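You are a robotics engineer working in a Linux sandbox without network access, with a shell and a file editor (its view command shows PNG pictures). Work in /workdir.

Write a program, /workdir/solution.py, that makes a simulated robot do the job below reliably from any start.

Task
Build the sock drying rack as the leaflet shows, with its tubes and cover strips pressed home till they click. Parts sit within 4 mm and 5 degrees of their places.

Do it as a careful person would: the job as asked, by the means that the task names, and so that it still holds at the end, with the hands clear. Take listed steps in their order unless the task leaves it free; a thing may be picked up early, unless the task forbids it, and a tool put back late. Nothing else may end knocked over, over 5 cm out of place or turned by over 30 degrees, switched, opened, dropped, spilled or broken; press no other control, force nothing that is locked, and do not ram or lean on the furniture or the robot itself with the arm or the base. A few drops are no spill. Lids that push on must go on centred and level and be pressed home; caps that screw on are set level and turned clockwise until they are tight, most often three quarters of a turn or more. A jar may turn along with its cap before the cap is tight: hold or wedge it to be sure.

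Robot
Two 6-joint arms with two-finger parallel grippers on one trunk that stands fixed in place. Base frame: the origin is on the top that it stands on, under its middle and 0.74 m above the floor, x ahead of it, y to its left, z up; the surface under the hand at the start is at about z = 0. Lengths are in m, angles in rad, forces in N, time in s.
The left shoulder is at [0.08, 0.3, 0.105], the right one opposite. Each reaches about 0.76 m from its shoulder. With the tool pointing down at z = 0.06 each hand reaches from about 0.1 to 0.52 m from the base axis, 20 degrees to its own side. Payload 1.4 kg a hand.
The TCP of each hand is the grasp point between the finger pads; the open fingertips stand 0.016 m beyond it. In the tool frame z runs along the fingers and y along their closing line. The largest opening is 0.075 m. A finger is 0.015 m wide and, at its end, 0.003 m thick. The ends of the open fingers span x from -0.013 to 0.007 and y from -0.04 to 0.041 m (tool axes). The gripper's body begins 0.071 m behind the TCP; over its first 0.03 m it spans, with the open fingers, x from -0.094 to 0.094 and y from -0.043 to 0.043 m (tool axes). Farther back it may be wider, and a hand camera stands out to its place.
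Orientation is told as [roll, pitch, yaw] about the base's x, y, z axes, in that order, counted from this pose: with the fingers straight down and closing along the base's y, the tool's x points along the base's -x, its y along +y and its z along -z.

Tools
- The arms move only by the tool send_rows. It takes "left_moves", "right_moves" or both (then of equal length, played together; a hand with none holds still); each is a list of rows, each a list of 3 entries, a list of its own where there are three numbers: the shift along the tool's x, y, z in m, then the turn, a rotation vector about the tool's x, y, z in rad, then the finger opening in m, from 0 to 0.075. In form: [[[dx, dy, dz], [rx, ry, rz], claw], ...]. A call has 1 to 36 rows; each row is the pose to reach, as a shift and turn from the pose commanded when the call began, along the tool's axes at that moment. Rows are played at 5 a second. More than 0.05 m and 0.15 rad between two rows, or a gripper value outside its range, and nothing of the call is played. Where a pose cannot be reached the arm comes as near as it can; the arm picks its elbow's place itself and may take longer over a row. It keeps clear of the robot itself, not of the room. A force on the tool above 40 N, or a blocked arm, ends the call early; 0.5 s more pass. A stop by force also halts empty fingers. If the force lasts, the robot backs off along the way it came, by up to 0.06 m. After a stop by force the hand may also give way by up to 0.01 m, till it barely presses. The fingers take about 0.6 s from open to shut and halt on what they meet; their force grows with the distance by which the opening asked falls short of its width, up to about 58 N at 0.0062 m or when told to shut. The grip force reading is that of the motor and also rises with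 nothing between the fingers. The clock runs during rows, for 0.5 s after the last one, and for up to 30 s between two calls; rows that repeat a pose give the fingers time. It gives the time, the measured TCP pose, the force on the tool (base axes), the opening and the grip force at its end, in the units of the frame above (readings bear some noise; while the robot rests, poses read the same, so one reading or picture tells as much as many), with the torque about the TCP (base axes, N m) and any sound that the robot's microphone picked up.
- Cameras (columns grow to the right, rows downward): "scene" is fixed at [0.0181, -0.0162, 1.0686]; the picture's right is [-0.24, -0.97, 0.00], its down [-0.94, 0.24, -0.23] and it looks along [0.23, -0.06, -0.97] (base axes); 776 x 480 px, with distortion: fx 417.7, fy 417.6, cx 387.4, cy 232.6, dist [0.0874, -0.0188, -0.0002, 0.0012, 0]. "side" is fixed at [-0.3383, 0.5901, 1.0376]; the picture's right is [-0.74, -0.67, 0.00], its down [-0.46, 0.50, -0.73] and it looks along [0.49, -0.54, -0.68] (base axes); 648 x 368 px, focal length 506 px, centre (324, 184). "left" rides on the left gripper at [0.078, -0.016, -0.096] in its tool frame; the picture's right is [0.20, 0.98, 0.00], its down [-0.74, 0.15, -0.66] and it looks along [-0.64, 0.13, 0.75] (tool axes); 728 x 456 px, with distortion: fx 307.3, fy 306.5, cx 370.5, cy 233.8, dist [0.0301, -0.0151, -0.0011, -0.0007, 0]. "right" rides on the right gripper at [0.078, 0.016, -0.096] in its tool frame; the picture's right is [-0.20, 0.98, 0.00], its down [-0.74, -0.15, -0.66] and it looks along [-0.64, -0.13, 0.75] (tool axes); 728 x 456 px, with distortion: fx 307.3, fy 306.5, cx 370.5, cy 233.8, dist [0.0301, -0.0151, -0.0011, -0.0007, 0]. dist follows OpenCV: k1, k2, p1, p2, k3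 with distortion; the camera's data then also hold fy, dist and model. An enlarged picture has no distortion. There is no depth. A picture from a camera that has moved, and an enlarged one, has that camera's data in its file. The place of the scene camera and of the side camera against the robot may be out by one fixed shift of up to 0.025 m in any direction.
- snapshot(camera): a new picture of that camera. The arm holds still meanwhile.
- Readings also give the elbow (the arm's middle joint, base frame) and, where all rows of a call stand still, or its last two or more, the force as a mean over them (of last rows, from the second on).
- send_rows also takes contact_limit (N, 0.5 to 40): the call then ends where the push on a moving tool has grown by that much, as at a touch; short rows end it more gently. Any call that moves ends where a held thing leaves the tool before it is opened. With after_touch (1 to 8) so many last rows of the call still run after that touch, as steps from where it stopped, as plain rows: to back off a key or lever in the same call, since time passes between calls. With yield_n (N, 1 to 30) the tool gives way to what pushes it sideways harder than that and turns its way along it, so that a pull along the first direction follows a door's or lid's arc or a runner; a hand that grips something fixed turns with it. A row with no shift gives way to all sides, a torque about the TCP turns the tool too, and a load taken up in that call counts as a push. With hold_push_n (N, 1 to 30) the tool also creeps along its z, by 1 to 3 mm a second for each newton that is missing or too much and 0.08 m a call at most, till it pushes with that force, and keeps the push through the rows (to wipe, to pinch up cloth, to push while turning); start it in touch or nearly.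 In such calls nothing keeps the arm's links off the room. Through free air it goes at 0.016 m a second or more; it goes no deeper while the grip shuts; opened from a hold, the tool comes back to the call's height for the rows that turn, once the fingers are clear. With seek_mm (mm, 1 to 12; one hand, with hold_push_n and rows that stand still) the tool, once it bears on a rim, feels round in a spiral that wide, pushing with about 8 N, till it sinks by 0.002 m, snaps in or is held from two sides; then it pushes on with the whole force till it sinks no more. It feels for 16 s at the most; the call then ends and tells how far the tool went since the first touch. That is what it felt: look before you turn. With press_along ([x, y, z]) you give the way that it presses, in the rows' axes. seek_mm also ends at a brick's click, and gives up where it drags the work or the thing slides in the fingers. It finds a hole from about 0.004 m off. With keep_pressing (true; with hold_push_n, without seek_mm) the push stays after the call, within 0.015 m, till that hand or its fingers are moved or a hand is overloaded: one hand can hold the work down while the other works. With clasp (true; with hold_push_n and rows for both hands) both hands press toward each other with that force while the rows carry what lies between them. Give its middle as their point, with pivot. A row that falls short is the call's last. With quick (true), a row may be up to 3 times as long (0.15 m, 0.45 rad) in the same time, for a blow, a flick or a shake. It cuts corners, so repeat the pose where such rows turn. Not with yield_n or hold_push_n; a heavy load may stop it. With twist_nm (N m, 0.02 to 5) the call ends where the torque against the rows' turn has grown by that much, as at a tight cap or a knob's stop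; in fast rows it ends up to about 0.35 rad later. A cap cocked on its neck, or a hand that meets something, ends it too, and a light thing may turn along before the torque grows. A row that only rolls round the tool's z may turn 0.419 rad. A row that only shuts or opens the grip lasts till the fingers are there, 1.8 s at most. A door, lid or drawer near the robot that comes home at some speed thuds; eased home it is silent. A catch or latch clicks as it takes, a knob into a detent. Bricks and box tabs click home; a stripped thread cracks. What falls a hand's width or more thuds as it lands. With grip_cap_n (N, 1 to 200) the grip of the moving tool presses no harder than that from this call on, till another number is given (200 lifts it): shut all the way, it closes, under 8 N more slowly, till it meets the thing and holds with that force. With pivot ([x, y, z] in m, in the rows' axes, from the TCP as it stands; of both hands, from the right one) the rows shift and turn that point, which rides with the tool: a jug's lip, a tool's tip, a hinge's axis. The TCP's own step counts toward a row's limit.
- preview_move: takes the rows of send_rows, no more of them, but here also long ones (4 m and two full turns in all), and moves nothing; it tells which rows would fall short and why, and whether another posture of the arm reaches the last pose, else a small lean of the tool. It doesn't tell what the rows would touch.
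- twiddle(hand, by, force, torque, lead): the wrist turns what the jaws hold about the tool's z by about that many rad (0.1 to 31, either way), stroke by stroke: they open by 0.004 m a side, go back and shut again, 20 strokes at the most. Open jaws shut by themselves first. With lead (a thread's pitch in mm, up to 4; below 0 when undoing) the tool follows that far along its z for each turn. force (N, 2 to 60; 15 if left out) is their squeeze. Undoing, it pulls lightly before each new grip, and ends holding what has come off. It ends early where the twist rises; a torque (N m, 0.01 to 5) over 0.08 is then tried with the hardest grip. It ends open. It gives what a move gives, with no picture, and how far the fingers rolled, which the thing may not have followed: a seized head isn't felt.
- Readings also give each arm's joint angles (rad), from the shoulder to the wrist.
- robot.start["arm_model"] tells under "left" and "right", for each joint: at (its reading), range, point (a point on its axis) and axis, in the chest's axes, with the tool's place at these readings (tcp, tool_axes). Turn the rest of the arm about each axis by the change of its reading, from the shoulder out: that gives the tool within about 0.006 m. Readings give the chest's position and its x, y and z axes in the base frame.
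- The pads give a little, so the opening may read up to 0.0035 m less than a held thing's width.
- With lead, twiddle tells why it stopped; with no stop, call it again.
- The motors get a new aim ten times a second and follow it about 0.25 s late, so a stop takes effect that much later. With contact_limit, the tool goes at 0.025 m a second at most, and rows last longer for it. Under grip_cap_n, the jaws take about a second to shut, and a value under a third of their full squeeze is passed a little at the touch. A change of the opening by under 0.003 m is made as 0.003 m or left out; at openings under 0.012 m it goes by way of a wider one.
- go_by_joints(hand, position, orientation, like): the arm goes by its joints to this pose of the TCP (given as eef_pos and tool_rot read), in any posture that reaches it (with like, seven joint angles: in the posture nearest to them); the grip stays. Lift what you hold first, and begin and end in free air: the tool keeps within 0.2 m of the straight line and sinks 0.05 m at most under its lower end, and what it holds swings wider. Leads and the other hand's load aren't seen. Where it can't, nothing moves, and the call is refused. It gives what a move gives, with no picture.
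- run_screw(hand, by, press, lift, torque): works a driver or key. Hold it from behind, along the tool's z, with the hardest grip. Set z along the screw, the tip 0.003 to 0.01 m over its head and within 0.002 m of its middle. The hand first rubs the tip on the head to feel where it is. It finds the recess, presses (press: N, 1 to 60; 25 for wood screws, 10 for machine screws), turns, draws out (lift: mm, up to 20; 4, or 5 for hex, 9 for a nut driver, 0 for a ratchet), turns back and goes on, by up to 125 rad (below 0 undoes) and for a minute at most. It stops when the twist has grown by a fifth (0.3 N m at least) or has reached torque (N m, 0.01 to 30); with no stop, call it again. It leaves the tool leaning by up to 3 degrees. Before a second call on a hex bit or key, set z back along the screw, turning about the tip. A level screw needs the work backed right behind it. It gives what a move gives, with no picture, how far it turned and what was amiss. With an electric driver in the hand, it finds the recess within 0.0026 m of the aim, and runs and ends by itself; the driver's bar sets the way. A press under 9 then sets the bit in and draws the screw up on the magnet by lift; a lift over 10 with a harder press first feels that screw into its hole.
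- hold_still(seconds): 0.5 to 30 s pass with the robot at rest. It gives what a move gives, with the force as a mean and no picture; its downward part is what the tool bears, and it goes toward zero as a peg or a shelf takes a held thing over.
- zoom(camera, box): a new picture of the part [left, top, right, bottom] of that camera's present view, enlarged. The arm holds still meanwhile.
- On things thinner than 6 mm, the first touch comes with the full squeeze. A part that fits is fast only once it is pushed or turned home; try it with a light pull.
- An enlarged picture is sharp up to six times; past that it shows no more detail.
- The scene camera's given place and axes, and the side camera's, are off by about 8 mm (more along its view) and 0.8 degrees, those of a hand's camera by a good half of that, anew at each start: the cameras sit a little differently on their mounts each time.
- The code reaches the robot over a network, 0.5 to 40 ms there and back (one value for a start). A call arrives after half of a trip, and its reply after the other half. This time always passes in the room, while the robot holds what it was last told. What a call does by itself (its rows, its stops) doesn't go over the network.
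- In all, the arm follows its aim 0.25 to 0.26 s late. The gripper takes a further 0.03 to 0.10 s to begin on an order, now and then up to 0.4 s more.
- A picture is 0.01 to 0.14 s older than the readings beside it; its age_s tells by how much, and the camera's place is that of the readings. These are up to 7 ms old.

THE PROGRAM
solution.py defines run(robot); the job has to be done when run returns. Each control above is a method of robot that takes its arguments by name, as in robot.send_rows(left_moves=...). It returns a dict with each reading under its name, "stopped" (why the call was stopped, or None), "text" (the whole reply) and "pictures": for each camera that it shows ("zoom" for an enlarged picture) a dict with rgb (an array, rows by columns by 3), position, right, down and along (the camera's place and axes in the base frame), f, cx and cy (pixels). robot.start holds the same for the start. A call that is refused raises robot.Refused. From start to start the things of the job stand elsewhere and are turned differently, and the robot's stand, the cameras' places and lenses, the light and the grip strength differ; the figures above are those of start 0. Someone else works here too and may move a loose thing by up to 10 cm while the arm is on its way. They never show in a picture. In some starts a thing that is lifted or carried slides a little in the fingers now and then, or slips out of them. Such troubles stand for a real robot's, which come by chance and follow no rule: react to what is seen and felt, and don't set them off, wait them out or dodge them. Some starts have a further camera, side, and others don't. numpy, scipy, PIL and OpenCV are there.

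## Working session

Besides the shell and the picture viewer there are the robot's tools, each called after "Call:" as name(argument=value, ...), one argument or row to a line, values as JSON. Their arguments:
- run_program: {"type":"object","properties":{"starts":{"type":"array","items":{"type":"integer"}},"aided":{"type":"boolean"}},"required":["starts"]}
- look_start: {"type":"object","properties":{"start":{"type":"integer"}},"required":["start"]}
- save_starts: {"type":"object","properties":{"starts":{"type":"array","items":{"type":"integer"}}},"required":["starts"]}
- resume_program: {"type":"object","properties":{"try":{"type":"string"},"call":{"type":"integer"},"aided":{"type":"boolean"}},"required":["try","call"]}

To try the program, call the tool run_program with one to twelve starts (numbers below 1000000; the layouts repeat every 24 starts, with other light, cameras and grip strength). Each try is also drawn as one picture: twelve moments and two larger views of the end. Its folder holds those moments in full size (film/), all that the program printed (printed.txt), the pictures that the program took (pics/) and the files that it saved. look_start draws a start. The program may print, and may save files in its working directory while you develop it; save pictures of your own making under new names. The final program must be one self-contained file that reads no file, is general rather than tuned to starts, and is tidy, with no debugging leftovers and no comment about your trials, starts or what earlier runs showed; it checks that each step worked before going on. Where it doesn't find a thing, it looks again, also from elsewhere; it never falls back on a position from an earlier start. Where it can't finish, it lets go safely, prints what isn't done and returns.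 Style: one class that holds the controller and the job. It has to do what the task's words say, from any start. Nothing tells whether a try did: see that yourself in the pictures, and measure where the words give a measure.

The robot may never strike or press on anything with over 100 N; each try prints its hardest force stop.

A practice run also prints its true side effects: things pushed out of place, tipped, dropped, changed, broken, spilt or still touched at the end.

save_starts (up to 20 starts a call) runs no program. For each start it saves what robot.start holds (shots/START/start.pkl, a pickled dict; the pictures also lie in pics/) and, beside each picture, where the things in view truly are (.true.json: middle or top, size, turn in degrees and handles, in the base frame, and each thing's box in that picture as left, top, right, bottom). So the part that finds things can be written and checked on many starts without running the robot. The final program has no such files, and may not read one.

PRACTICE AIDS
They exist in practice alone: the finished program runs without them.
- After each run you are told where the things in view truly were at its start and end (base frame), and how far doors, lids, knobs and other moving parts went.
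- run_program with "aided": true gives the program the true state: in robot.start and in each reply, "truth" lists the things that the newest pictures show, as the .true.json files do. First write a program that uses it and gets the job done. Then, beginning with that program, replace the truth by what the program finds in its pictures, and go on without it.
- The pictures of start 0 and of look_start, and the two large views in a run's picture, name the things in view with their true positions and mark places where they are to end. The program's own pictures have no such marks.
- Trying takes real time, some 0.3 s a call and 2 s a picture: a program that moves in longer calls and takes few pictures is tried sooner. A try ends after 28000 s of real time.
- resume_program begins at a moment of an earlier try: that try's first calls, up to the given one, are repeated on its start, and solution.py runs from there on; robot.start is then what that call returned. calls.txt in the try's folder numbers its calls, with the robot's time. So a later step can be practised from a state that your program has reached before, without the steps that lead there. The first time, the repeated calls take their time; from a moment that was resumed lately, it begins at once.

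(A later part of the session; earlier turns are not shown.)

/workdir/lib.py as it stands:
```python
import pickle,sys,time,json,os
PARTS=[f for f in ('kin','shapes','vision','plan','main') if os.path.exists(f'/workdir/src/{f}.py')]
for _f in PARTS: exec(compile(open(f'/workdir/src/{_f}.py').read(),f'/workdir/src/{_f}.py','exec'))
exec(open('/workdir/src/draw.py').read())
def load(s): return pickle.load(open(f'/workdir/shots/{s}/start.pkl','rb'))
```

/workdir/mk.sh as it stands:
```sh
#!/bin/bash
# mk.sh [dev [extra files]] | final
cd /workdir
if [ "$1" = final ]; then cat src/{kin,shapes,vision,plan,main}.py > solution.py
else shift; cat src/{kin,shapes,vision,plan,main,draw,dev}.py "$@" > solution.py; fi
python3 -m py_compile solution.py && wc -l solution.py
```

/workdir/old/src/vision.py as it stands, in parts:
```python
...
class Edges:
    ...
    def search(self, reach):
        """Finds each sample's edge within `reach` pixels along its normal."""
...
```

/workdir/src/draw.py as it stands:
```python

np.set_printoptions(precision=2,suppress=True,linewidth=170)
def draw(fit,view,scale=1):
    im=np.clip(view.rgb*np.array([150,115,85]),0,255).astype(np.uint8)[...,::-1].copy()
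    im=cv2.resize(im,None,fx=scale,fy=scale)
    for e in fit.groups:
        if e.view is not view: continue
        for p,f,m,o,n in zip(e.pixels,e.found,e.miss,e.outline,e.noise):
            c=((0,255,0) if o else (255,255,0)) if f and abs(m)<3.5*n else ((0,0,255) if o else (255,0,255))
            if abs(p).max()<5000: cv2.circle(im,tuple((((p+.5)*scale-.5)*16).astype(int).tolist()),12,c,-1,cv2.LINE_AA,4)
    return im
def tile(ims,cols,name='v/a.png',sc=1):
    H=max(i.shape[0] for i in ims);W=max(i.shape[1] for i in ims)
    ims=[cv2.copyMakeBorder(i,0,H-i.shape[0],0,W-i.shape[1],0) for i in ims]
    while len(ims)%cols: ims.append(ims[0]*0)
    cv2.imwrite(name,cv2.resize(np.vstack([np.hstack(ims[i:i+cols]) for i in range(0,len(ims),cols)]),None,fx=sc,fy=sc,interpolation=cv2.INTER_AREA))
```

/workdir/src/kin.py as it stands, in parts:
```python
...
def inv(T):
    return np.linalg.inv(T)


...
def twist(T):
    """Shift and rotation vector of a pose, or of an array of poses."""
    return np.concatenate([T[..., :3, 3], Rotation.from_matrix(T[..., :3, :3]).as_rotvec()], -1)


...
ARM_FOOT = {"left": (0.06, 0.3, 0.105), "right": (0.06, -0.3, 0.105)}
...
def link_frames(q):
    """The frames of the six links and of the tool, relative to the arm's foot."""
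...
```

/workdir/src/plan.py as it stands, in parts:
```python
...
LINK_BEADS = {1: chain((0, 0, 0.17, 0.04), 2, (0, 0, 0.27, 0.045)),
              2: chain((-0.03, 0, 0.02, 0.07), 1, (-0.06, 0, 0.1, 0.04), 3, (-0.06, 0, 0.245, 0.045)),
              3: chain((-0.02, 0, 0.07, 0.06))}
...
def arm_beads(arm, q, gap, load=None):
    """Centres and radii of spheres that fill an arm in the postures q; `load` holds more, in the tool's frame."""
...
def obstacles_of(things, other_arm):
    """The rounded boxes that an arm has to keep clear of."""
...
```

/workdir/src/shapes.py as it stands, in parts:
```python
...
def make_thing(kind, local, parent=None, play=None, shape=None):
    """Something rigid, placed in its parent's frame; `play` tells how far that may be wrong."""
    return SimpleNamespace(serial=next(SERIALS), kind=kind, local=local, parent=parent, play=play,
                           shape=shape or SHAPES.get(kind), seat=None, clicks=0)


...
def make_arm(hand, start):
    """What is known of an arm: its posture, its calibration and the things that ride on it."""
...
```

```bash
cd /workdir && for s in 0 10 14 17 2 3 8; do echo "-- $s"; grep "PICK.*tube\|press [123][0-9]\|TEXT\|==== PLACE tube" runs/012_start$s/log.txt | cut -c1-130 | sed 's/  */ /g' | head -24; done 2>&1 | cut -c1-110 | grep -v "press 14" | head -120
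```

```text
-- 0
[45 103s] ==== PICK right tube [ 458.3 -584.9 85. ] grasp [ 0. 0. 85.] 33.0
[53 121s] ==== PLACE tube [-112. -76. 6.]
[67 147s] press 22 [-4.9 0.1 -3.1 1.4 24.9 3.4] F [0.53, 1.56, 20.67]
[68 148s] TEXT send_rows ["right hand out of reach, approached as far as the arm can: row 2 (row 2: the arm wo
-- 10
[40 76s] ==== PICK right tube [ 434.5 -654.8 85. ] grasp [ 0. 0. 85.] 42.0
[48 92s] ==== PLACE tube [-112. 76. 6.]
[58 110s] TEXT send_rows ['heard: snap']
[58 110s] press 22 [-2.7 3.1 -4. 27.1 13. -4.4] F [0.4, -1.75, 19.42]
[79 142s] ==== PICK right tube [ 458.5 -710.2 85. ] grasp [ 0. 0. 85.] 42.0
[89 161s] ==== PLACE tube [112. -76. 6.]
[108 196s] TEXT send_rows ['heard: snap']
[108 196s] press 22 [-3.5 -0.8 -5.1 -6.4 23.6 -0.9] F [0.53, 1.24, 19.62]
[128 230s] ==== PICK right tube [ 410.9 -599.5 85. ] grasp [ 0. 0. 85.] 24.0
[138 249s] ==== PLACE tube [112. 76. 6.]
[166 294s] TEXT send_rows ["right hand out of reach, approached as far as the arm can: row 1 (row 1: the arm w
-- 14
[24 65s] ==== PICK right tube [ 487.7 -537.6 85. ] grasp [ 0. 0. 85.] 33.0
[31 83s] ==== PLACE tube [112. 76. 6.]
[44 107s] press 22 [-2.4 1.9 -3.8 6.6 16.8 3.6] F [-1.28, -0.71, 17.84]
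[45 108s] TEXT send_rows ["right hand out of reach, approached as far as the arm can: row 3 (row 3: the arm wo
-- 17
[36 83s] ==== PICK right tube [ 495.9 -433.5 85. ] grasp [ 0. 0. 85.] 33.0
[46 102s] ==== PLACE tube [-112. -76. 6.]
[62 132s] TEXT send_rows ['heard: snap']
[62 132s] press 22 [ -5.3 -0.7 -8.4 -12.3 28.1 6.8] F [-0.99, 0.14, 18.78]
[72 148s] ==== PICK right tube [ 497.8 -373.4 85. ] grasp [ 0. 0. 85.] 33.0
[82 168s] ==== PLACE tube [-112. 76. 6.]
[92 187s] TEXT send_rows ['heard: snap', 'stopped in row 9 (right hand): the arm was blocked; the commanded po
-- 2
[44 88s] ==== PICK right tube [ 495.4 -382.3 85. ] grasp [ 0. 0. 85.] 33.0
[52 104s] ==== PLACE tube [-112. 76. 6.]
[71 139s] press 22 [ -2.6 -4.3 -4.4 -23.6 8.4 -1.6] F [0.11, 0.65, 19.99]
[72 141s] TEXT send_rows ['heard: snap']
[72 141s] press 29 [ -3.2 -3.9 -10.8 -33.5 19.3 1.1] F [-0.46, 0.33, 25.43]
[83 162s] ==== PICK right tube [ 490.1 -322.4 85. ] grasp [ 0. 0. 85.] 33.0
[93 182s] ==== PLACE tube [112. -76. 6.]
[107 212s] TEXT send_rows ['heard: snap']
[107 212s] press 22 [ -0. -4.4 -8.1 -29.2 -4.5 1.7] F [-0.63, -2.88, 19.41]
[117 229s] ==== PICK right tube [ 484.8 -262.7 85. ] grasp [ 0. 0. 85.] 33.0
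[127 249s] ==== PLACE tube [112. 76. 6.]
[141 277s] TEXT send_rows ['heard: snap']
[141 277s] press 22 [ 1.1 -5.8 -8.1 -36.5 -4.9 -0.1] F [0.45, 1.35, 18.61]
[151 294s] ==== PICK right tube [ 479.4 -202.8 85. ] grasp [ 0. 0. 85.] 33.0
[162 317s] ==== PLACE tube [-112. -76. 6.]
[175 345s] TEXT send_rows ['heard: snap', 'stopped in row 11 (right hand): the arm was blocked; the commanded 
-- 3
[36 91s] ==== PICK right tube [ 501.3 -559.2 85. ] grasp [ 0. 0. 85.] 33.0
[46 110s] ==== PLACE tube [-112. -76. 6.]
[59 136s] TEXT send_rows ['heard: snap']
[59 136s] press 22 [-5.2 0.2 -8.3 -5.9 34.5 3.9] F [0.1, -1.18, 17.04]
[68 150s] ==== PICK right tube [ 504.4 -499.2 85. ] grasp [ 0. 0. 85.] 33.0
[78 169s] ==== PLACE tube [112. -76. 6.]
[92 197s] TEXT send_rows ['heard: snap']
[92 197s] press 22 [-4.7 0.2 -6.3 -7.7 26.8 6.8] F [-0.6, -0.88, 18.73]
[99 209s] TEXT send_rows ["right hand out of reach, approached as far as the arm can: row 23 (row 23: the arm 
[102 211s] ==== PICK right tube [ 507.5 -439.2 85. ] grasp [ 0. 0. 85.] 33.0
[103 215s] TEXT send_rows ["right hand out of reach, approached as far as the arm can: row 14 (row 14: the arm
-- 8
[37 88s] ==== PICK right tube [ 503.5 -291.2 85. ] grasp [ 0. 0. 85.] 33.0
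[46 108s] ==== PLACE tube [-112. -76. 6.]
[69 151s] TEXT send_rows ['heard: snap']
[69 151s] press 22 [-4.9 0.9 -9. -3.8 24.6 7. ] F [-2.26, -1.49, 16.64]
[79 168s] ==== PICK right tube [ 501.7 -231.9 85. ] grasp [ 0. 0. 85.] 33.0
[87 188s] ==== PLACE tube [-112. 76. 6.]
[100 213s] TEXT send_rows ['heard: snap']
[100 213s] press 22 [-5.2 -0.4 -5.6 -6.9 24. 7.5] F [-2.84, -1.69, 18.57]
[110 231s] ==== PICK right tube [ 500.6 -171.1 85. ] grasp [ 0. 0. 85.] 42.0
[121 253s] ==== PLACE tube [112. 76. 6.]
[141 292s] TEXT send_rows ['heard: snap']
[141 292s] press 22 [ -5.4 -5.2 -10.1 -32.2 30.6 5.1] F [-0.8, -2.26, 18.8]
[151 314s] ==== PICK left tube [ 499.1 -111.1 85. ] grasp [ 0. 0. 85.] 51.0
[160 337s] ==== PLACE tube [112. -76. 6.]
[177 371s] TEXT send_rows ['heard: snap']
[177 371s] press 22 [ -5.1 4.3 -10.8 19.1 41.5 8.2] F [3.35, 0.44, 19.99]
[451 877s] press 22 [-2.4 3.1 -6.3 14.6 27.5 8.3] F [1.65, -0.3, 21.98]
[452 879s] press 29 [-2.8 4.3 -6.8 16.4 32.3 10.9] F [2.14, -0.87, 28.99]
[453 881s] press 35 [-3.3 3.6 -7.5 20.6 37.4 11. ] F [1.56, -0.28, 34.98]
```

```bash
cd /workdir && grep -B6 "was blocked; the commanded pose is now the measured one'" runs/012_start2/log.txt runs/012_start17/log.txt -h| cut -c1-130; grep -A75 "PLACE strip" runs/012_start8/log.txt | grep -v "link\|fit " | tail -30| cut -c1-150; sed -n '/==== PRESS/,$p' runs/012_start8/log.txt | grep -v "link\|fit " | head -24 | cut -c1-150; python3 - <<E
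import json
d=json.load(open('shots/8/pics/000_scene.true.json'))
for t in (d if isinstance(d,list) else d['things']):
    if 'strip' in t['name'] or 'base' in t['name']: print(t)
E
```

```text
[171 334s]     tube true [380. 137. 123.] tilt 1 est-true [ 0.2 10.2 -2.4]
[171 334s] misplaced [-0.   0.3 34.5 -0.  -0.1 34.5]
[172 336s] glide [ 0.3  2.6 -0.6 -6.4  4.7  0.6] F [5.2, 6.7, 3.9] gap 0.0146
[173 339s] press 6 [ 0.5  1.1 -2.5 -6.1  5.4  1.2] F [2.73, 4.03, 7.67]
[173 339s] misplaced [ 0.   0.5 -2.5  0.4  0.9 -2.5]
[174 342s] press 14 [ -0.4  -0.6  -5.1 -17.8   9.2   3.4] F [0.67, 0.22, 13.99]
[175 345s] TEXT send_rows ['heard: snap', 'stopped in row 11 (right hand): the arm was blocked; the commanded pose is now the meas
--
[88 178s]     tube true [ 331. -118.  121.] tilt 1 est-true [11.5  3.8 -1.1]
[88 178s] misplaced [-0.8 -0.5 33.9 -1.   0.  33.9]
[89 180s] glide [  2.7   0.5   2.6   6.5 -10.4  -3.4] F [-0.2, 0.6, 1.5] gap 0.0144
[90 182s] press 6 [ 1.2  0.8  1.1  3.  -6.8  3.3] F [0.6, 0.9, 2.56]
[90 182s] misplaced [1.8 1.1 1.1 1.4 0.9 1.1]
[91 185s] press 14 [-1.3 -0.1 -2.5 -3.9  7.7  4.1] F [1.54, 1.34, 10.88]
[92 187s] TEXT send_rows ['heard: snap', 'stopped in row 9 (right hand): the arm was blocked; the commanded pose is now the measur
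[450 874s] press 14 [-1.9  1.9 -0.2  7.4  6.5  4.2] F [-0.65, -0.16, 14.02]
[451 877s] press 22 [-2.4  3.1 -6.3 14.6 27.5  8.3] F [1.65, -0.3, 21.98]
[452 879s] press 29 [-2.8  4.3 -6.8 16.4 32.3 10.9] F [2.14, -0.87, 28.99]
[453 881s] press 35 [-3.3  3.6 -7.5 20.6 37.4 11. ] F [1.56, -0.28, 34.98]
[455 887s] glide [ 0.7 -0.2  0.2  0.7 -5.6  1.4] F [-4.6, -0.8, -4.6] gap 0.0
[457 887s]     strip true [316. 239. 195.] tilt 0 est-true [ 2.1 -4.9  0.3]
[462 903s] settle [  0.9   0.6   1.9  -0.7 -10.9   0.4]
[463 905s] glide [ -0.1   0.6   2.5   3.5 -14.9  -1.4] F [0.5, 3.0, 3.6] gap 0.0
[464 909s] press 14 [ 0.3  3.6 -0.  12.7 -0.7 11.7] F [-1.11, -3.13, 13.42]
[465 910s] TEXT send_rows ["left hand out of reach, approached as far as the arm can: row 5 (row 5: the arm would meet the robot's body; short by 0.00
[465 910s] Traceback (most recent call last):
  File "solution.py", line 1457, in run
    try: _run(Spy(robot))
         ~~~~^^^^^^^^^^^^
  File "solution.py", line 1382, in run
    RackBuilder(robot).build()
    ~~~~~~~~~~~~~~~~~~~~~~~~^^
  File "solution.py", line 1371, in build
    self.press_strip(part)
    ~~~~~~~~~~~~~~~~^^^^^^
  File "solution.py", line 1436, in g
    r=f(self,*a,**k)
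  File "solution.py", line 1339, in press_strip
    self.press_home(arm, strip, T, spot[:3, 3])
    ~~~~~~~~~~~~~~~^^^^^^^^^^^^^^^^^^^^^^^^^^^^
  File "solution.py", line 1293, in press_home
    self.press(arm, T, point, force)
    ~~~~~~~~~~^^^^^^^^^^^^^^^^^^^^^^
  File "solution.py", line 1437, in g
    if after: after(self,r,*a,**k)
[445 862s] ==== PRESS
[448 869s] settle [-0.5 -0.9  0.1 -3.7  2.4 -2.3]
[449 870s] glide [ 0.4  1.5  2.1  2.5 -4.9  6.6] F [3.5, -1.3, 3.9] gap 0.0
[450 874s] press 14 [-1.9  1.9 -0.2  7.4  6.5  4.2] F [-0.65, -0.16, 14.02]
[451 877s] press 22 [-2.4  3.1 -6.3 14.6 27.5  8.3] F [1.65, -0.3, 21.98]
[452 879s] press 29 [-2.8  4.3 -6.8 16.4 32.3 10.9] F [2.14, -0.87, 28.99]
[453 881s] press 35 [-3.3  3.6 -7.5 20.6 37.4 11. ] F [1.56, -0.28, 34.98]
[455 887s] glide [ 0.7 -0.2  0.2  0.7 -5.6  1.4] F [-4.6, -0.8, -4.6] gap 0.0
[457 887s]     strip true [316. 239. 195.] tilt 0 est-true [ 2.1 -4.9  0.3]
[462 903s] settle [  0.9   0.6   1.9  -0.7 -10.9   0.4]
[463 905s] glide [ -0.1   0.6   2.5   3.5 -14.9  -1.4] F [0.5, 3.0, 3.6] gap 0.0
[464 909s] press 14 [ 0.3  3.6 -0.  12.7 -0.7 11.7] F [-1.11, -3.13, 13.42]
[465 910s] TEXT send_rows ["left hand out of reach, approached as far as the arm can: row 5 (row 5: the arm would meet the robot's body; short by 0.00
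[465 910s] Traceback (most recent call last):
  File "solution.py", line 1457, in run
    try: _run(Spy(robot))
         ~~~~^^^^^^^^^^^^
  File "solution.py", line 1382, in run
    RackBuilder(robot).build()
    ~~~~~~~~~~~~~~~~~~~~~~~~^^
  File "solution.py", line 1371, in build
    self.press_strip(part)
    ~~~~~~~~~~~~~~~~^^^^^^
  File "solution.py", line 1436, in g
{'name': 'rack base', 'centre': [0.32, 0.128, 0.017], 'size': [0.28, 0.21, 0.034], 'yaw': -88.0, 'tilt': 0, 'foot_top_z': [0.0, 0.034], 'box': [346, 167, 530, 332]}
{'name': 'cover strip', 'centre': [0.086, -0.034, 0.005], 'size': [0.02, 0.215, 0.01], 'yaw': -172.0, 'tilt': 0, 'foot_top_z': [0.0, 0.01], 'box': [390, 377, 514, 444]}
{'name': 'cover strip', 'centre': [0.282, -0.154, 0.005], 'size': [0.02, 0.215, 0.01], 'yaw': 1.0, 'tilt': 0, 'foot_top_z': [0.0, 0.01], 'box': [508, 312, 630, 387]}
```

```bash
cd /workdir; sed -n '/PICK left strip/,/==== PRESS/p' runs/012_start8/log.txt | grep -v "link\|fit " | cut -c1-150; grep "rail true" runs/012_start8/log.txt | grep " 17[0-9]\.\]" | tail -4
```

```text
[411 801s] ==== PICK left strip [ 90.9 -43.    5. ] grasp [40.   0.  17.5] 30.0
[414 818s] settle [ 1.3  2.  -3.4  8.2 -2.3 -0.8]
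[416 818s]     strip true [ 86. -34.   5.] tilt 0 est-true [ 4.7 -9.7 -0. ]
[418 820s] glide [-0.8 -1.   0.6  0.2  1.6 -2.2] F [0.7, -0.4, 2.8] gap 0.0416
[420 823s] glide [ 0.9 -1.  -1.7  2.   0.3  2. ] F [0.8, 0.4, -3.0] gap 0.0191
[420 823s] ==== PLACE strip [ 0.  0. 39.]
[423 831s]     strip true [317. 232. 248.] tilt 3 est-true [ 3.1 -4.4 -0.8]
[424 836s] settle [-2.5 -0.4 -0.5 -6.1  5.6  0.8]
[426 836s]     strip true [313. 240. 210.] tilt 1 est-true [ 2.6 -5.7 -0. ]
[426 836s] misplaced [-2.1  0.3 15.2 -2.1 -0.2 16.8]
[427 840s] settle [ 0.2 -0.2  0.1 -0.3 -0.8 -0.8]
[429 840s]     strip true [316. 240. 210.] tilt 1 est-true [ 3.1 -4.6 -1.7]
[429 840s] misplaced [ 1.6  0.8 16.3  1.5  1.5 12.4]
[430 845s] settle [ 0.6  1.2  0.3 -2.4 -2.8 -1. ]
[432 845s]     strip true [315. 241. 212.] tilt 2 est-true [ 3.5 -5.1 -2.2]
[432 845s] misplaced [ 0.9  1.8 16.1  0.9  1.5 15.6]
[433 850s] settle [ 1.4 -0.7 -0.4 -0.8  3.5  2.3]
[435 850s]     strip true [315. 238. 212.] tilt 2 est-true [ 3.3 -4.8 -2.9]
[435 850s] misplaced [ 0.6 -1.2 14.4  0.6 -1.  15.9]
[436 855s] settle [-0.5 -0.6  0.4  1.  -3.3  0.6]
[438 855s]     strip true [314. 239. 213.] tilt 2 est-true [ 3.5 -4.9 -2.4]
[438 855s] misplaced [-0.2  0.3 16.3 -0.1 -0.6 17. ]
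[439 856s] glide [  0.5   0.2   5.5  -2.5 -13.4   0.1] F [5.1, -0.8, 6.8] gap 0.0191
[440 859s] press 6 [ 0.3  1.4 -0.6  7.  -0.4  2.4] F [1.18, 0.37, 5.15]
[440 859s] misplaced [ 0.3  1.6 -0.5  0.3  1.2 -0.7]
[443 862s] glide [ 1.4  0.1  0.6 -1.1 -5.   1.2] F [-4.1, -0.4, -4.1] gap 0.0421
[445 862s]     strip true [315. 239. 195.] tilt 0 est-true [ 3.  -4.3 -1.5]
[445 862s] ==== PLACED strip [-0.4 -0.4  4.6]
[445 862s] ==== PRESS
[209 426s]     rail true [326.  16. 174.] tilt 0 est-true [ 4.9 -5.2 -0.6]
[240 487s]     rail true [316. 240. 174.] tilt 0 est-true [ 1.1 -5.7 -0. ]
```

```bash
cd /workdir && cat > exp/preview.py <<'E'

def run(robot):
    import pickle
    rng=np.random.default_rng(1);out=[]
    arms=[make_arm(h,robot.start) for h in ARM_FOOT];arm=arms[0]
    q0=arm.q
    for i in range(500):
        if i<250: g=rng.uniform((-.5,-.2,1.0,1.1,-1.35,-2.05),(.5,.8,1.8,1.56,1.35,2.05))
        else: g=rng.uniform((-2.0,-.5,1.0,0.0,-1.0,-2.05),(2.0,1.5,2.9,1.5,1.0,2.05))
        Q=np.linspace(q0,g,37)[1:]
        moves=twist(inv(link_frames(q0)[6])@link_frames(Q)[:,6])
        try: t=robot.preview_move(left_moves=[[m[:3].tolist(),m[3:].tolist(),0.02] for m in moves])['text']
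        except robot.Refused as e: t='REFUSED '+str(e)
        out.append((Q,t))
    pickle.dump(out,open('pre.pkl','wb'))
E
./mk.sh dev exp/preview.py
```

```text
1474 solution.py
```

Call:
run_program(
  starts=[8],
  aided=true,
)

```text
start 8: the program ran to its end; ended at 4 s after 500 calls; force stops 0; side effects: none; picture: runs/013_start8/film.png
truly, at the start (base frame, m): rack base middle [0.32, 0.128, 0.017], turned -88.0 degrees; notched rail middle [0.337, -0.199, 0.024], turned -1.0 degrees; notched rail middle [0.383, -0.212, 0.024], turned 1.0 degrees; drying rod middle [0.186, 0.495, 0.023], turned -112.0 degrees; drying rod middle [0.217, 0.482, 0.023], turned -112.0 degrees; drying rod middle [0.249, 0.469, 0.023], turned -112.0 degrees; drying rod middle [0.28, 0.457, 0.023], turned -112.0 degrees; drying rod middle [0.312, 0.444, 0.023], turned -112.0 degrees; drying rod middle [0.343, 0.431, 0.023], turned -112.0 degrees; upright tube middle [0.493, -0.108, 0.085], turned -89.0 degrees; upright tube middle [0.494, -0.168, 0.085], turned -89.0 degrees; upright tube middle [0.494, -0.229, 0.085], turned -99.0 degrees; upright tube middle [0.495, -0.288, 0.085], turned -89.0 degrees; cover strip middle [0.086, -0.034, 0.005], turned -172.0 degrees; cover strip middle [0.282, -0.154, 0.005], turned 1.0 degrees; tube holder middle [0.494, -0.198, 0.016], turned -89.0 degrees
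truly, at the end (base frame, m): rack base middle [0.32, 0.128, 0.017], turned -88.0 degrees; notched rail middle [0.337, -0.199, 0.024], turned -1.0 degrees; notched rail middle [0.383, -0.212, 0.024], turned 1.0 degrees; drying rod middle [0.186, 0.495, 0.023], turned -112.0 degrees; drying rod middle [0.217, 0.482, 0.023], turned -112.0 degrees; drying rod middle [0.249, 0.469, 0.023], turned -112.0 degrees; drying rod middle [0.28, 0.457, 0.023], turned -112.0 degrees; drying rod middle [0.312, 0.444, 0.023], turned -112.0 degrees; drying rod middle [0.343, 0.431, 0.023], turned -112.0 degrees; upright tube middle [0.493, -0.108, 0.085], turned -89.0 degrees; upright tube middle [0.494, -0.168, 0.085], turned -89.0 degrees; upright tube middle [0.494, -0.229, 0.085], turned -99.0 degrees; upright tube middle [0.495, -0.288, 0.085], turned -89.0 degrees; cover strip middle [0.086, -0.034, 0.005], turned -172.0 degrees; cover strip middle [0.282, -0.154, 0.005], turned 1.0 degrees; tube holder middle [0.494, -0.198, 0.016], turned -89.0 degrees
```

```bash
cd /workdir && python3 - <<'E'
import pickle,re,collections,numpy as np
np.set_printoptions(precision=2,suppress=True,linewidth=170)
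o=pickle.load(open('runs/013_start8/pre.pkl','rb'))
c=collections.Counter(re.sub(r'[-0-9.]+','N',t)[:130] for _,t in o)
for k,v in c.most_common(8): print(v,k)
for Q,t in o:
    if 'body' in t: print(t[:900]);break
E
```

```text
417 every row is in reach
9 left hand would fall short: row N (row N: the arm would meet the robot's body; short by N m and N rad; no clear posture reaches th
8 left hand would fall short: row N, N, N, N, N (row N: the arm would meet the robot's body; short by N m and N rad; no clear postur
6 left hand would fall short: row N, N, N, N, N, N, N (row N: the arm would meet the robot's body; short by N m and N rad; no clear 
6 left hand would fall short: row N, N, N, N (row N: the arm would meet the robot's body; short by N m and N rad; no clear posture r
4 left hand would fall short: row N, N (row N: joint N at its end (N is at the shoulder); short by N m and N rad; no clear posture r
4 left hand would fall short: row N, N, N, N, N, N, N, N, N, N, N (row N: the arm would meet the robot's body; short by N m and N ra
4 left hand would fall short: row N, N, N, N, N, N, N, N, N, N (row N: the arm would meet the robot's body; short by N m and N rad; 
left hand would fall short: row 26, 27, 28, 29, 30, 31, 32, 33, 34, 35, 36 (row 26: the arm would meet the robot's body; short by 0.014 m and 0.07 rad; no clear posture reaches the last pose from here)
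```

```bash
cd /workdir && cat > t4.py <<'E'
from lib import *
import re
o=pickle.load(open('runs/013_start8/pre.pkl','rb'));d=load(8)
L,R=[make_arm(h,d) for h in('left','right')];L.errors=np.zeros(24)
def parts(q):
    c,r=arm_beads(L,q,0.02)
    ob=obstacles_of([make_thing('fixtures',np.eye(4))],R);p=c.reshape(-1,3)
    sq=sum(np.maximum(np.abs(p@t+s)-h,0)**2 for t,s,h in zip(ob.turns,ob.shifts,ob.halves))
    D=((np.sqrt(sq)-ob.radii).reshape(len(q),len(r),-1)-r[:,None]).min(1)[:,:4]
    upper, hand = slice(len(LINK_BEADS[1])), slice(sum(map(len, LINK_BEADS.values())), None)
    own=(np.linalg.norm(c[:, hand, None] - c[:, None, upper], axis=3) - r[hand, None] - r[upper]).min((1,2))
    return np.c_[D,own]
oks=[]
for i,(Q,t) in enumerate(o):
    m=re.search(r'\(row (\d+): ([^;]*)',t);n=int(m[1])-1 if m else 36
    oks.append(Q[:n])
    if m and 'body' in t and i%2==0: print(i,Q[n],'tcp',link_frames(Q[n])[6,:3,3]+ARM_FOOT['left'],parts(Q[n:n+1])[0])
    elif m and 'body' not in t and i%3==0: print(i,Q[n],m[2][:30])
ok=np.vstack(oks);P=parts(ok[::2]);print('ok min',P.min(0),np.percentile(P,1,axis=0),'min z',link_frames(ok)[:,6,2,3].min()+.105)
E
python3 t4.py
```

```text
183 [ 0.47  0.48  1.56  1.55 -0.72  0.44] joint 4 at its end (1 is at th
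254 [ 0.63  0.6   2.47  1.03 -0.48  1.55] tcp [ 0.06  0.44 -0.03] [ 0.32  0.31  0.01 -0.    0.13]
256 [-0.2   0.69  2.69  0.48 -0.3   0.71] tcp [ 0.09  0.37 -0.09] [ 0.25  0.23 -0.02 -0.    0.15]
270 [-1.71 -0.09  1.13  0.7   0.86 -1.36] tcp [-0.14  0.    0.51] [-0.06  0.3   0.08  0.21  0.2 ]
296 [-1.13  0.68  2.15  0.53  0.54 -0.92] tcp [ 0.06  0.03 -0.09] [-0.01 -0.02  0.09  0.13  0.19]
298 [-1.53  1.05  1.93  1.37 -0.59 -0.1 ] tcp [ 0.15  0.17 -0.03] [-0.03 -0.03  0.08  0.05  0.04]
300 [ 1.82  0.44  2.4   0.81  0.56 -1.29] joint 6 at its end (1 is at th
306 [ 1.87  0.83  1.72  1.13 -0.6  -1.55] joint 6 at its end (1 is at th
310 [1.15 0.01 2.53 0.71 0.25 0.54] tcp [ 0.14  0.43 -0.03] [0.24 0.3  0.01 0.02 0.14]
322 [-1.26  0.93  2.58  0.52  0.33  0.51] tcp [ 0.03  0.3  -0.11] [ 0.05  0.07 -0.07 -0.03  0.15]
333 [ 1.21  0.21  1.54  0.05 -0.76 -1.44] the arm can't take that pose f
336 [-0.33  0.26  2.54  1.09  0.75 -1.68] tcp [0.12 0.12 0.02] [0.12 0.1  0.02 0.02 0.12]
354 [1.14 0.72 2.13 1.35 0.05 0.86] tcp [ 0.08  0.4  -0.01] [ 0.35  0.33  0.03 -0.    0.09]
364 [-1.37 -0.42  2.81  0.08 -0.87 -0.14] tcp [0.22 0.12 0.04] [ 0.06  0.1   0.03 -0.02  0.15]
368 [-0.52  0.75  2.55  0.7   0.09  0.39] tcp [ 0.07  0.3  -0.08] [ 0.2   0.18 -0.05  0.01  0.13]
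374 [-0.71  1.02  2.39  1.15  0.53 -0.5 ] tcp [ 0.01  0.21 -0.  ] [ 0.11  0.1   0.   -0.02  0.08]
378 [0.31 1.31 2.53 0.84 0.78 1.07] tcp [ 0.03  0.2  -0.04] [ 0.15  0.13 -0.05 -0.03  0.14]
380 [-1.07  1.39  2.47  0.53  0.84 -0.03] tcp [-0.06  0.26 -0.09] [ 0.1   0.1  -0.01 -0.03  0.13]
388 [ 1.29  0.43  2.4   0.99 -0.21 -1.68] tcp [ 0.1   0.4  -0.06] [0.32 0.34 0.06 0.01 0.13]
416 [-1.54  1.07  2.02  0.45 -0.83  0.27] tcp [ 0.2   0.09 -0.16] [-0.03 -0.02  0.1   0.05  0.17]
418 [-1.53  0.79  1.46  1.04 -0.85 -0.65] tcp [ 0.18 -0.06 -0.01] [-0.01 -0.02  0.1   0.17  0.19]
422 [-1.61  1.17  1.68  0.46  0.46 -0.57] tcp [-0.05 -0.01 -0.21] [-0.05 -0.01  0.1   0.13  0.22]
430 [ 1.27  0.82  2.25  1.21  0.28 -0.41] tcp [ 0.14  0.34 -0.01] [ 0.32  0.3   0.01 -0.    0.07]
435 [ 1.93  0.6   2.06  1.12  0.03 -1.27] joint 6 at its end (1 is at th
442 [-1.41  0.94  1.19  0.36  0.22  1.29] tcp [ 0.16 -0.3  -0.02] [0.01 0.15 0.1  0.15 0.21]
444 [-0.7   0.71  2.34  1.16  0.43 -0.5 ] tcp [ 0.05  0.19 -0.  ] [ 0.11  0.11  0.04 -0.01  0.08]
450 [-1.45  0.42  2.17  1.1   0.3   1.16] tcp [ 0.07  0.14 -0.03] [ 0.01 -0.01  0.09  0.05  0.15]
458 [ 0.46  1.27  2.49  1.02 -0.85  0.64] tcp [ 0.01  0.44 -0.01] [ 0.29  0.27 -0.01 -0.02  0.07]
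460 [-1.45 -0.2   2.76  0.05  0.6   1.01] tcp [ 0.03  0.04 -0.02] [-0.01 -0.01  0.08  0.04  0.15]
466 [-1.88 -0.34  1.54  0.49  0.06 -0.75] tcp [-0.09 -0.04  0.44] [-0.05  0.31  0.08  0.21  0.21]
474 [-1.41  0.88  1.23  0.55 -0.39  1.7 ] the arm would meet the other a
480 [ 0.06  0.31  2.49  1.2  -0.32  1.89] tcp [ 0.14  0.4  -0.01] [0.26 0.27 0.   0.02 0.12]
484 [-1.4   0.58  2.07  0.3   0.71  0.74] tcp [ 0.03 -0.05 -0.08] [ 0.01 -0.01  0.09  0.13  0.2 ]
490 [-1.64  0.89  2.62  0.7   0.58  1.81] tcp [ 0.01  0.31 -0.1 ] [-0.03  0.01 -0.01 -0.02  0.13]
494 [-1.94  0.34  1.23  0.85  0.35  0.89] tcp [-0.14 -0.15  0.21] [-0.04  0.14  0.09  0.21  0.2 ]
496 [-0.32  0.01  2.35  1.42  0.38 -0.23] tcp [0.1  0.21 0.08] [0.18 0.17 0.02 0.05 0.03]
498 [ 0.38 -0.31  2.39  1.45  0.82  1.3 ] tcp [0.18 0.25 0.09] [ 0.18  0.24 -0.01  0.07  0.11]
ok min [-0.08 -0.02 -0.06 -0.03  0.02] [0.05 0.09 0.02 0.02 0.06] min z -0.33017756180414115
```

```bash
cd /workdir
ls shots/*/pics/*side.png | head -5; python3 - <<'E'
import cv2,numpy as np
a=cv2.imread('/workdir/start0/pics/000_side.png');b=cv2.imread('/workdir/shots/8/pics/000_scene.png');c=cv2.imread('/workdir/shots/6/pics/000_scene.png')
b=cv2.resize(b[300:,200:620],None,fx=1.54,fy=1.54)[:,:646];c=cv2.resize(c[300:,250:670],None,fx=1.54,fy=1.54)[:,:646]
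cv2.imwrite('/workdir/v/a.png',np.vstack([a[:,:646],b,c]))
E
```

```text
shots/0/pics/000_side.png
shots/1/pics/000_side.png
shots/10/pics/000_side.png
shots/11/pics/000_side.png
shots/12/pics/000_side.png
```

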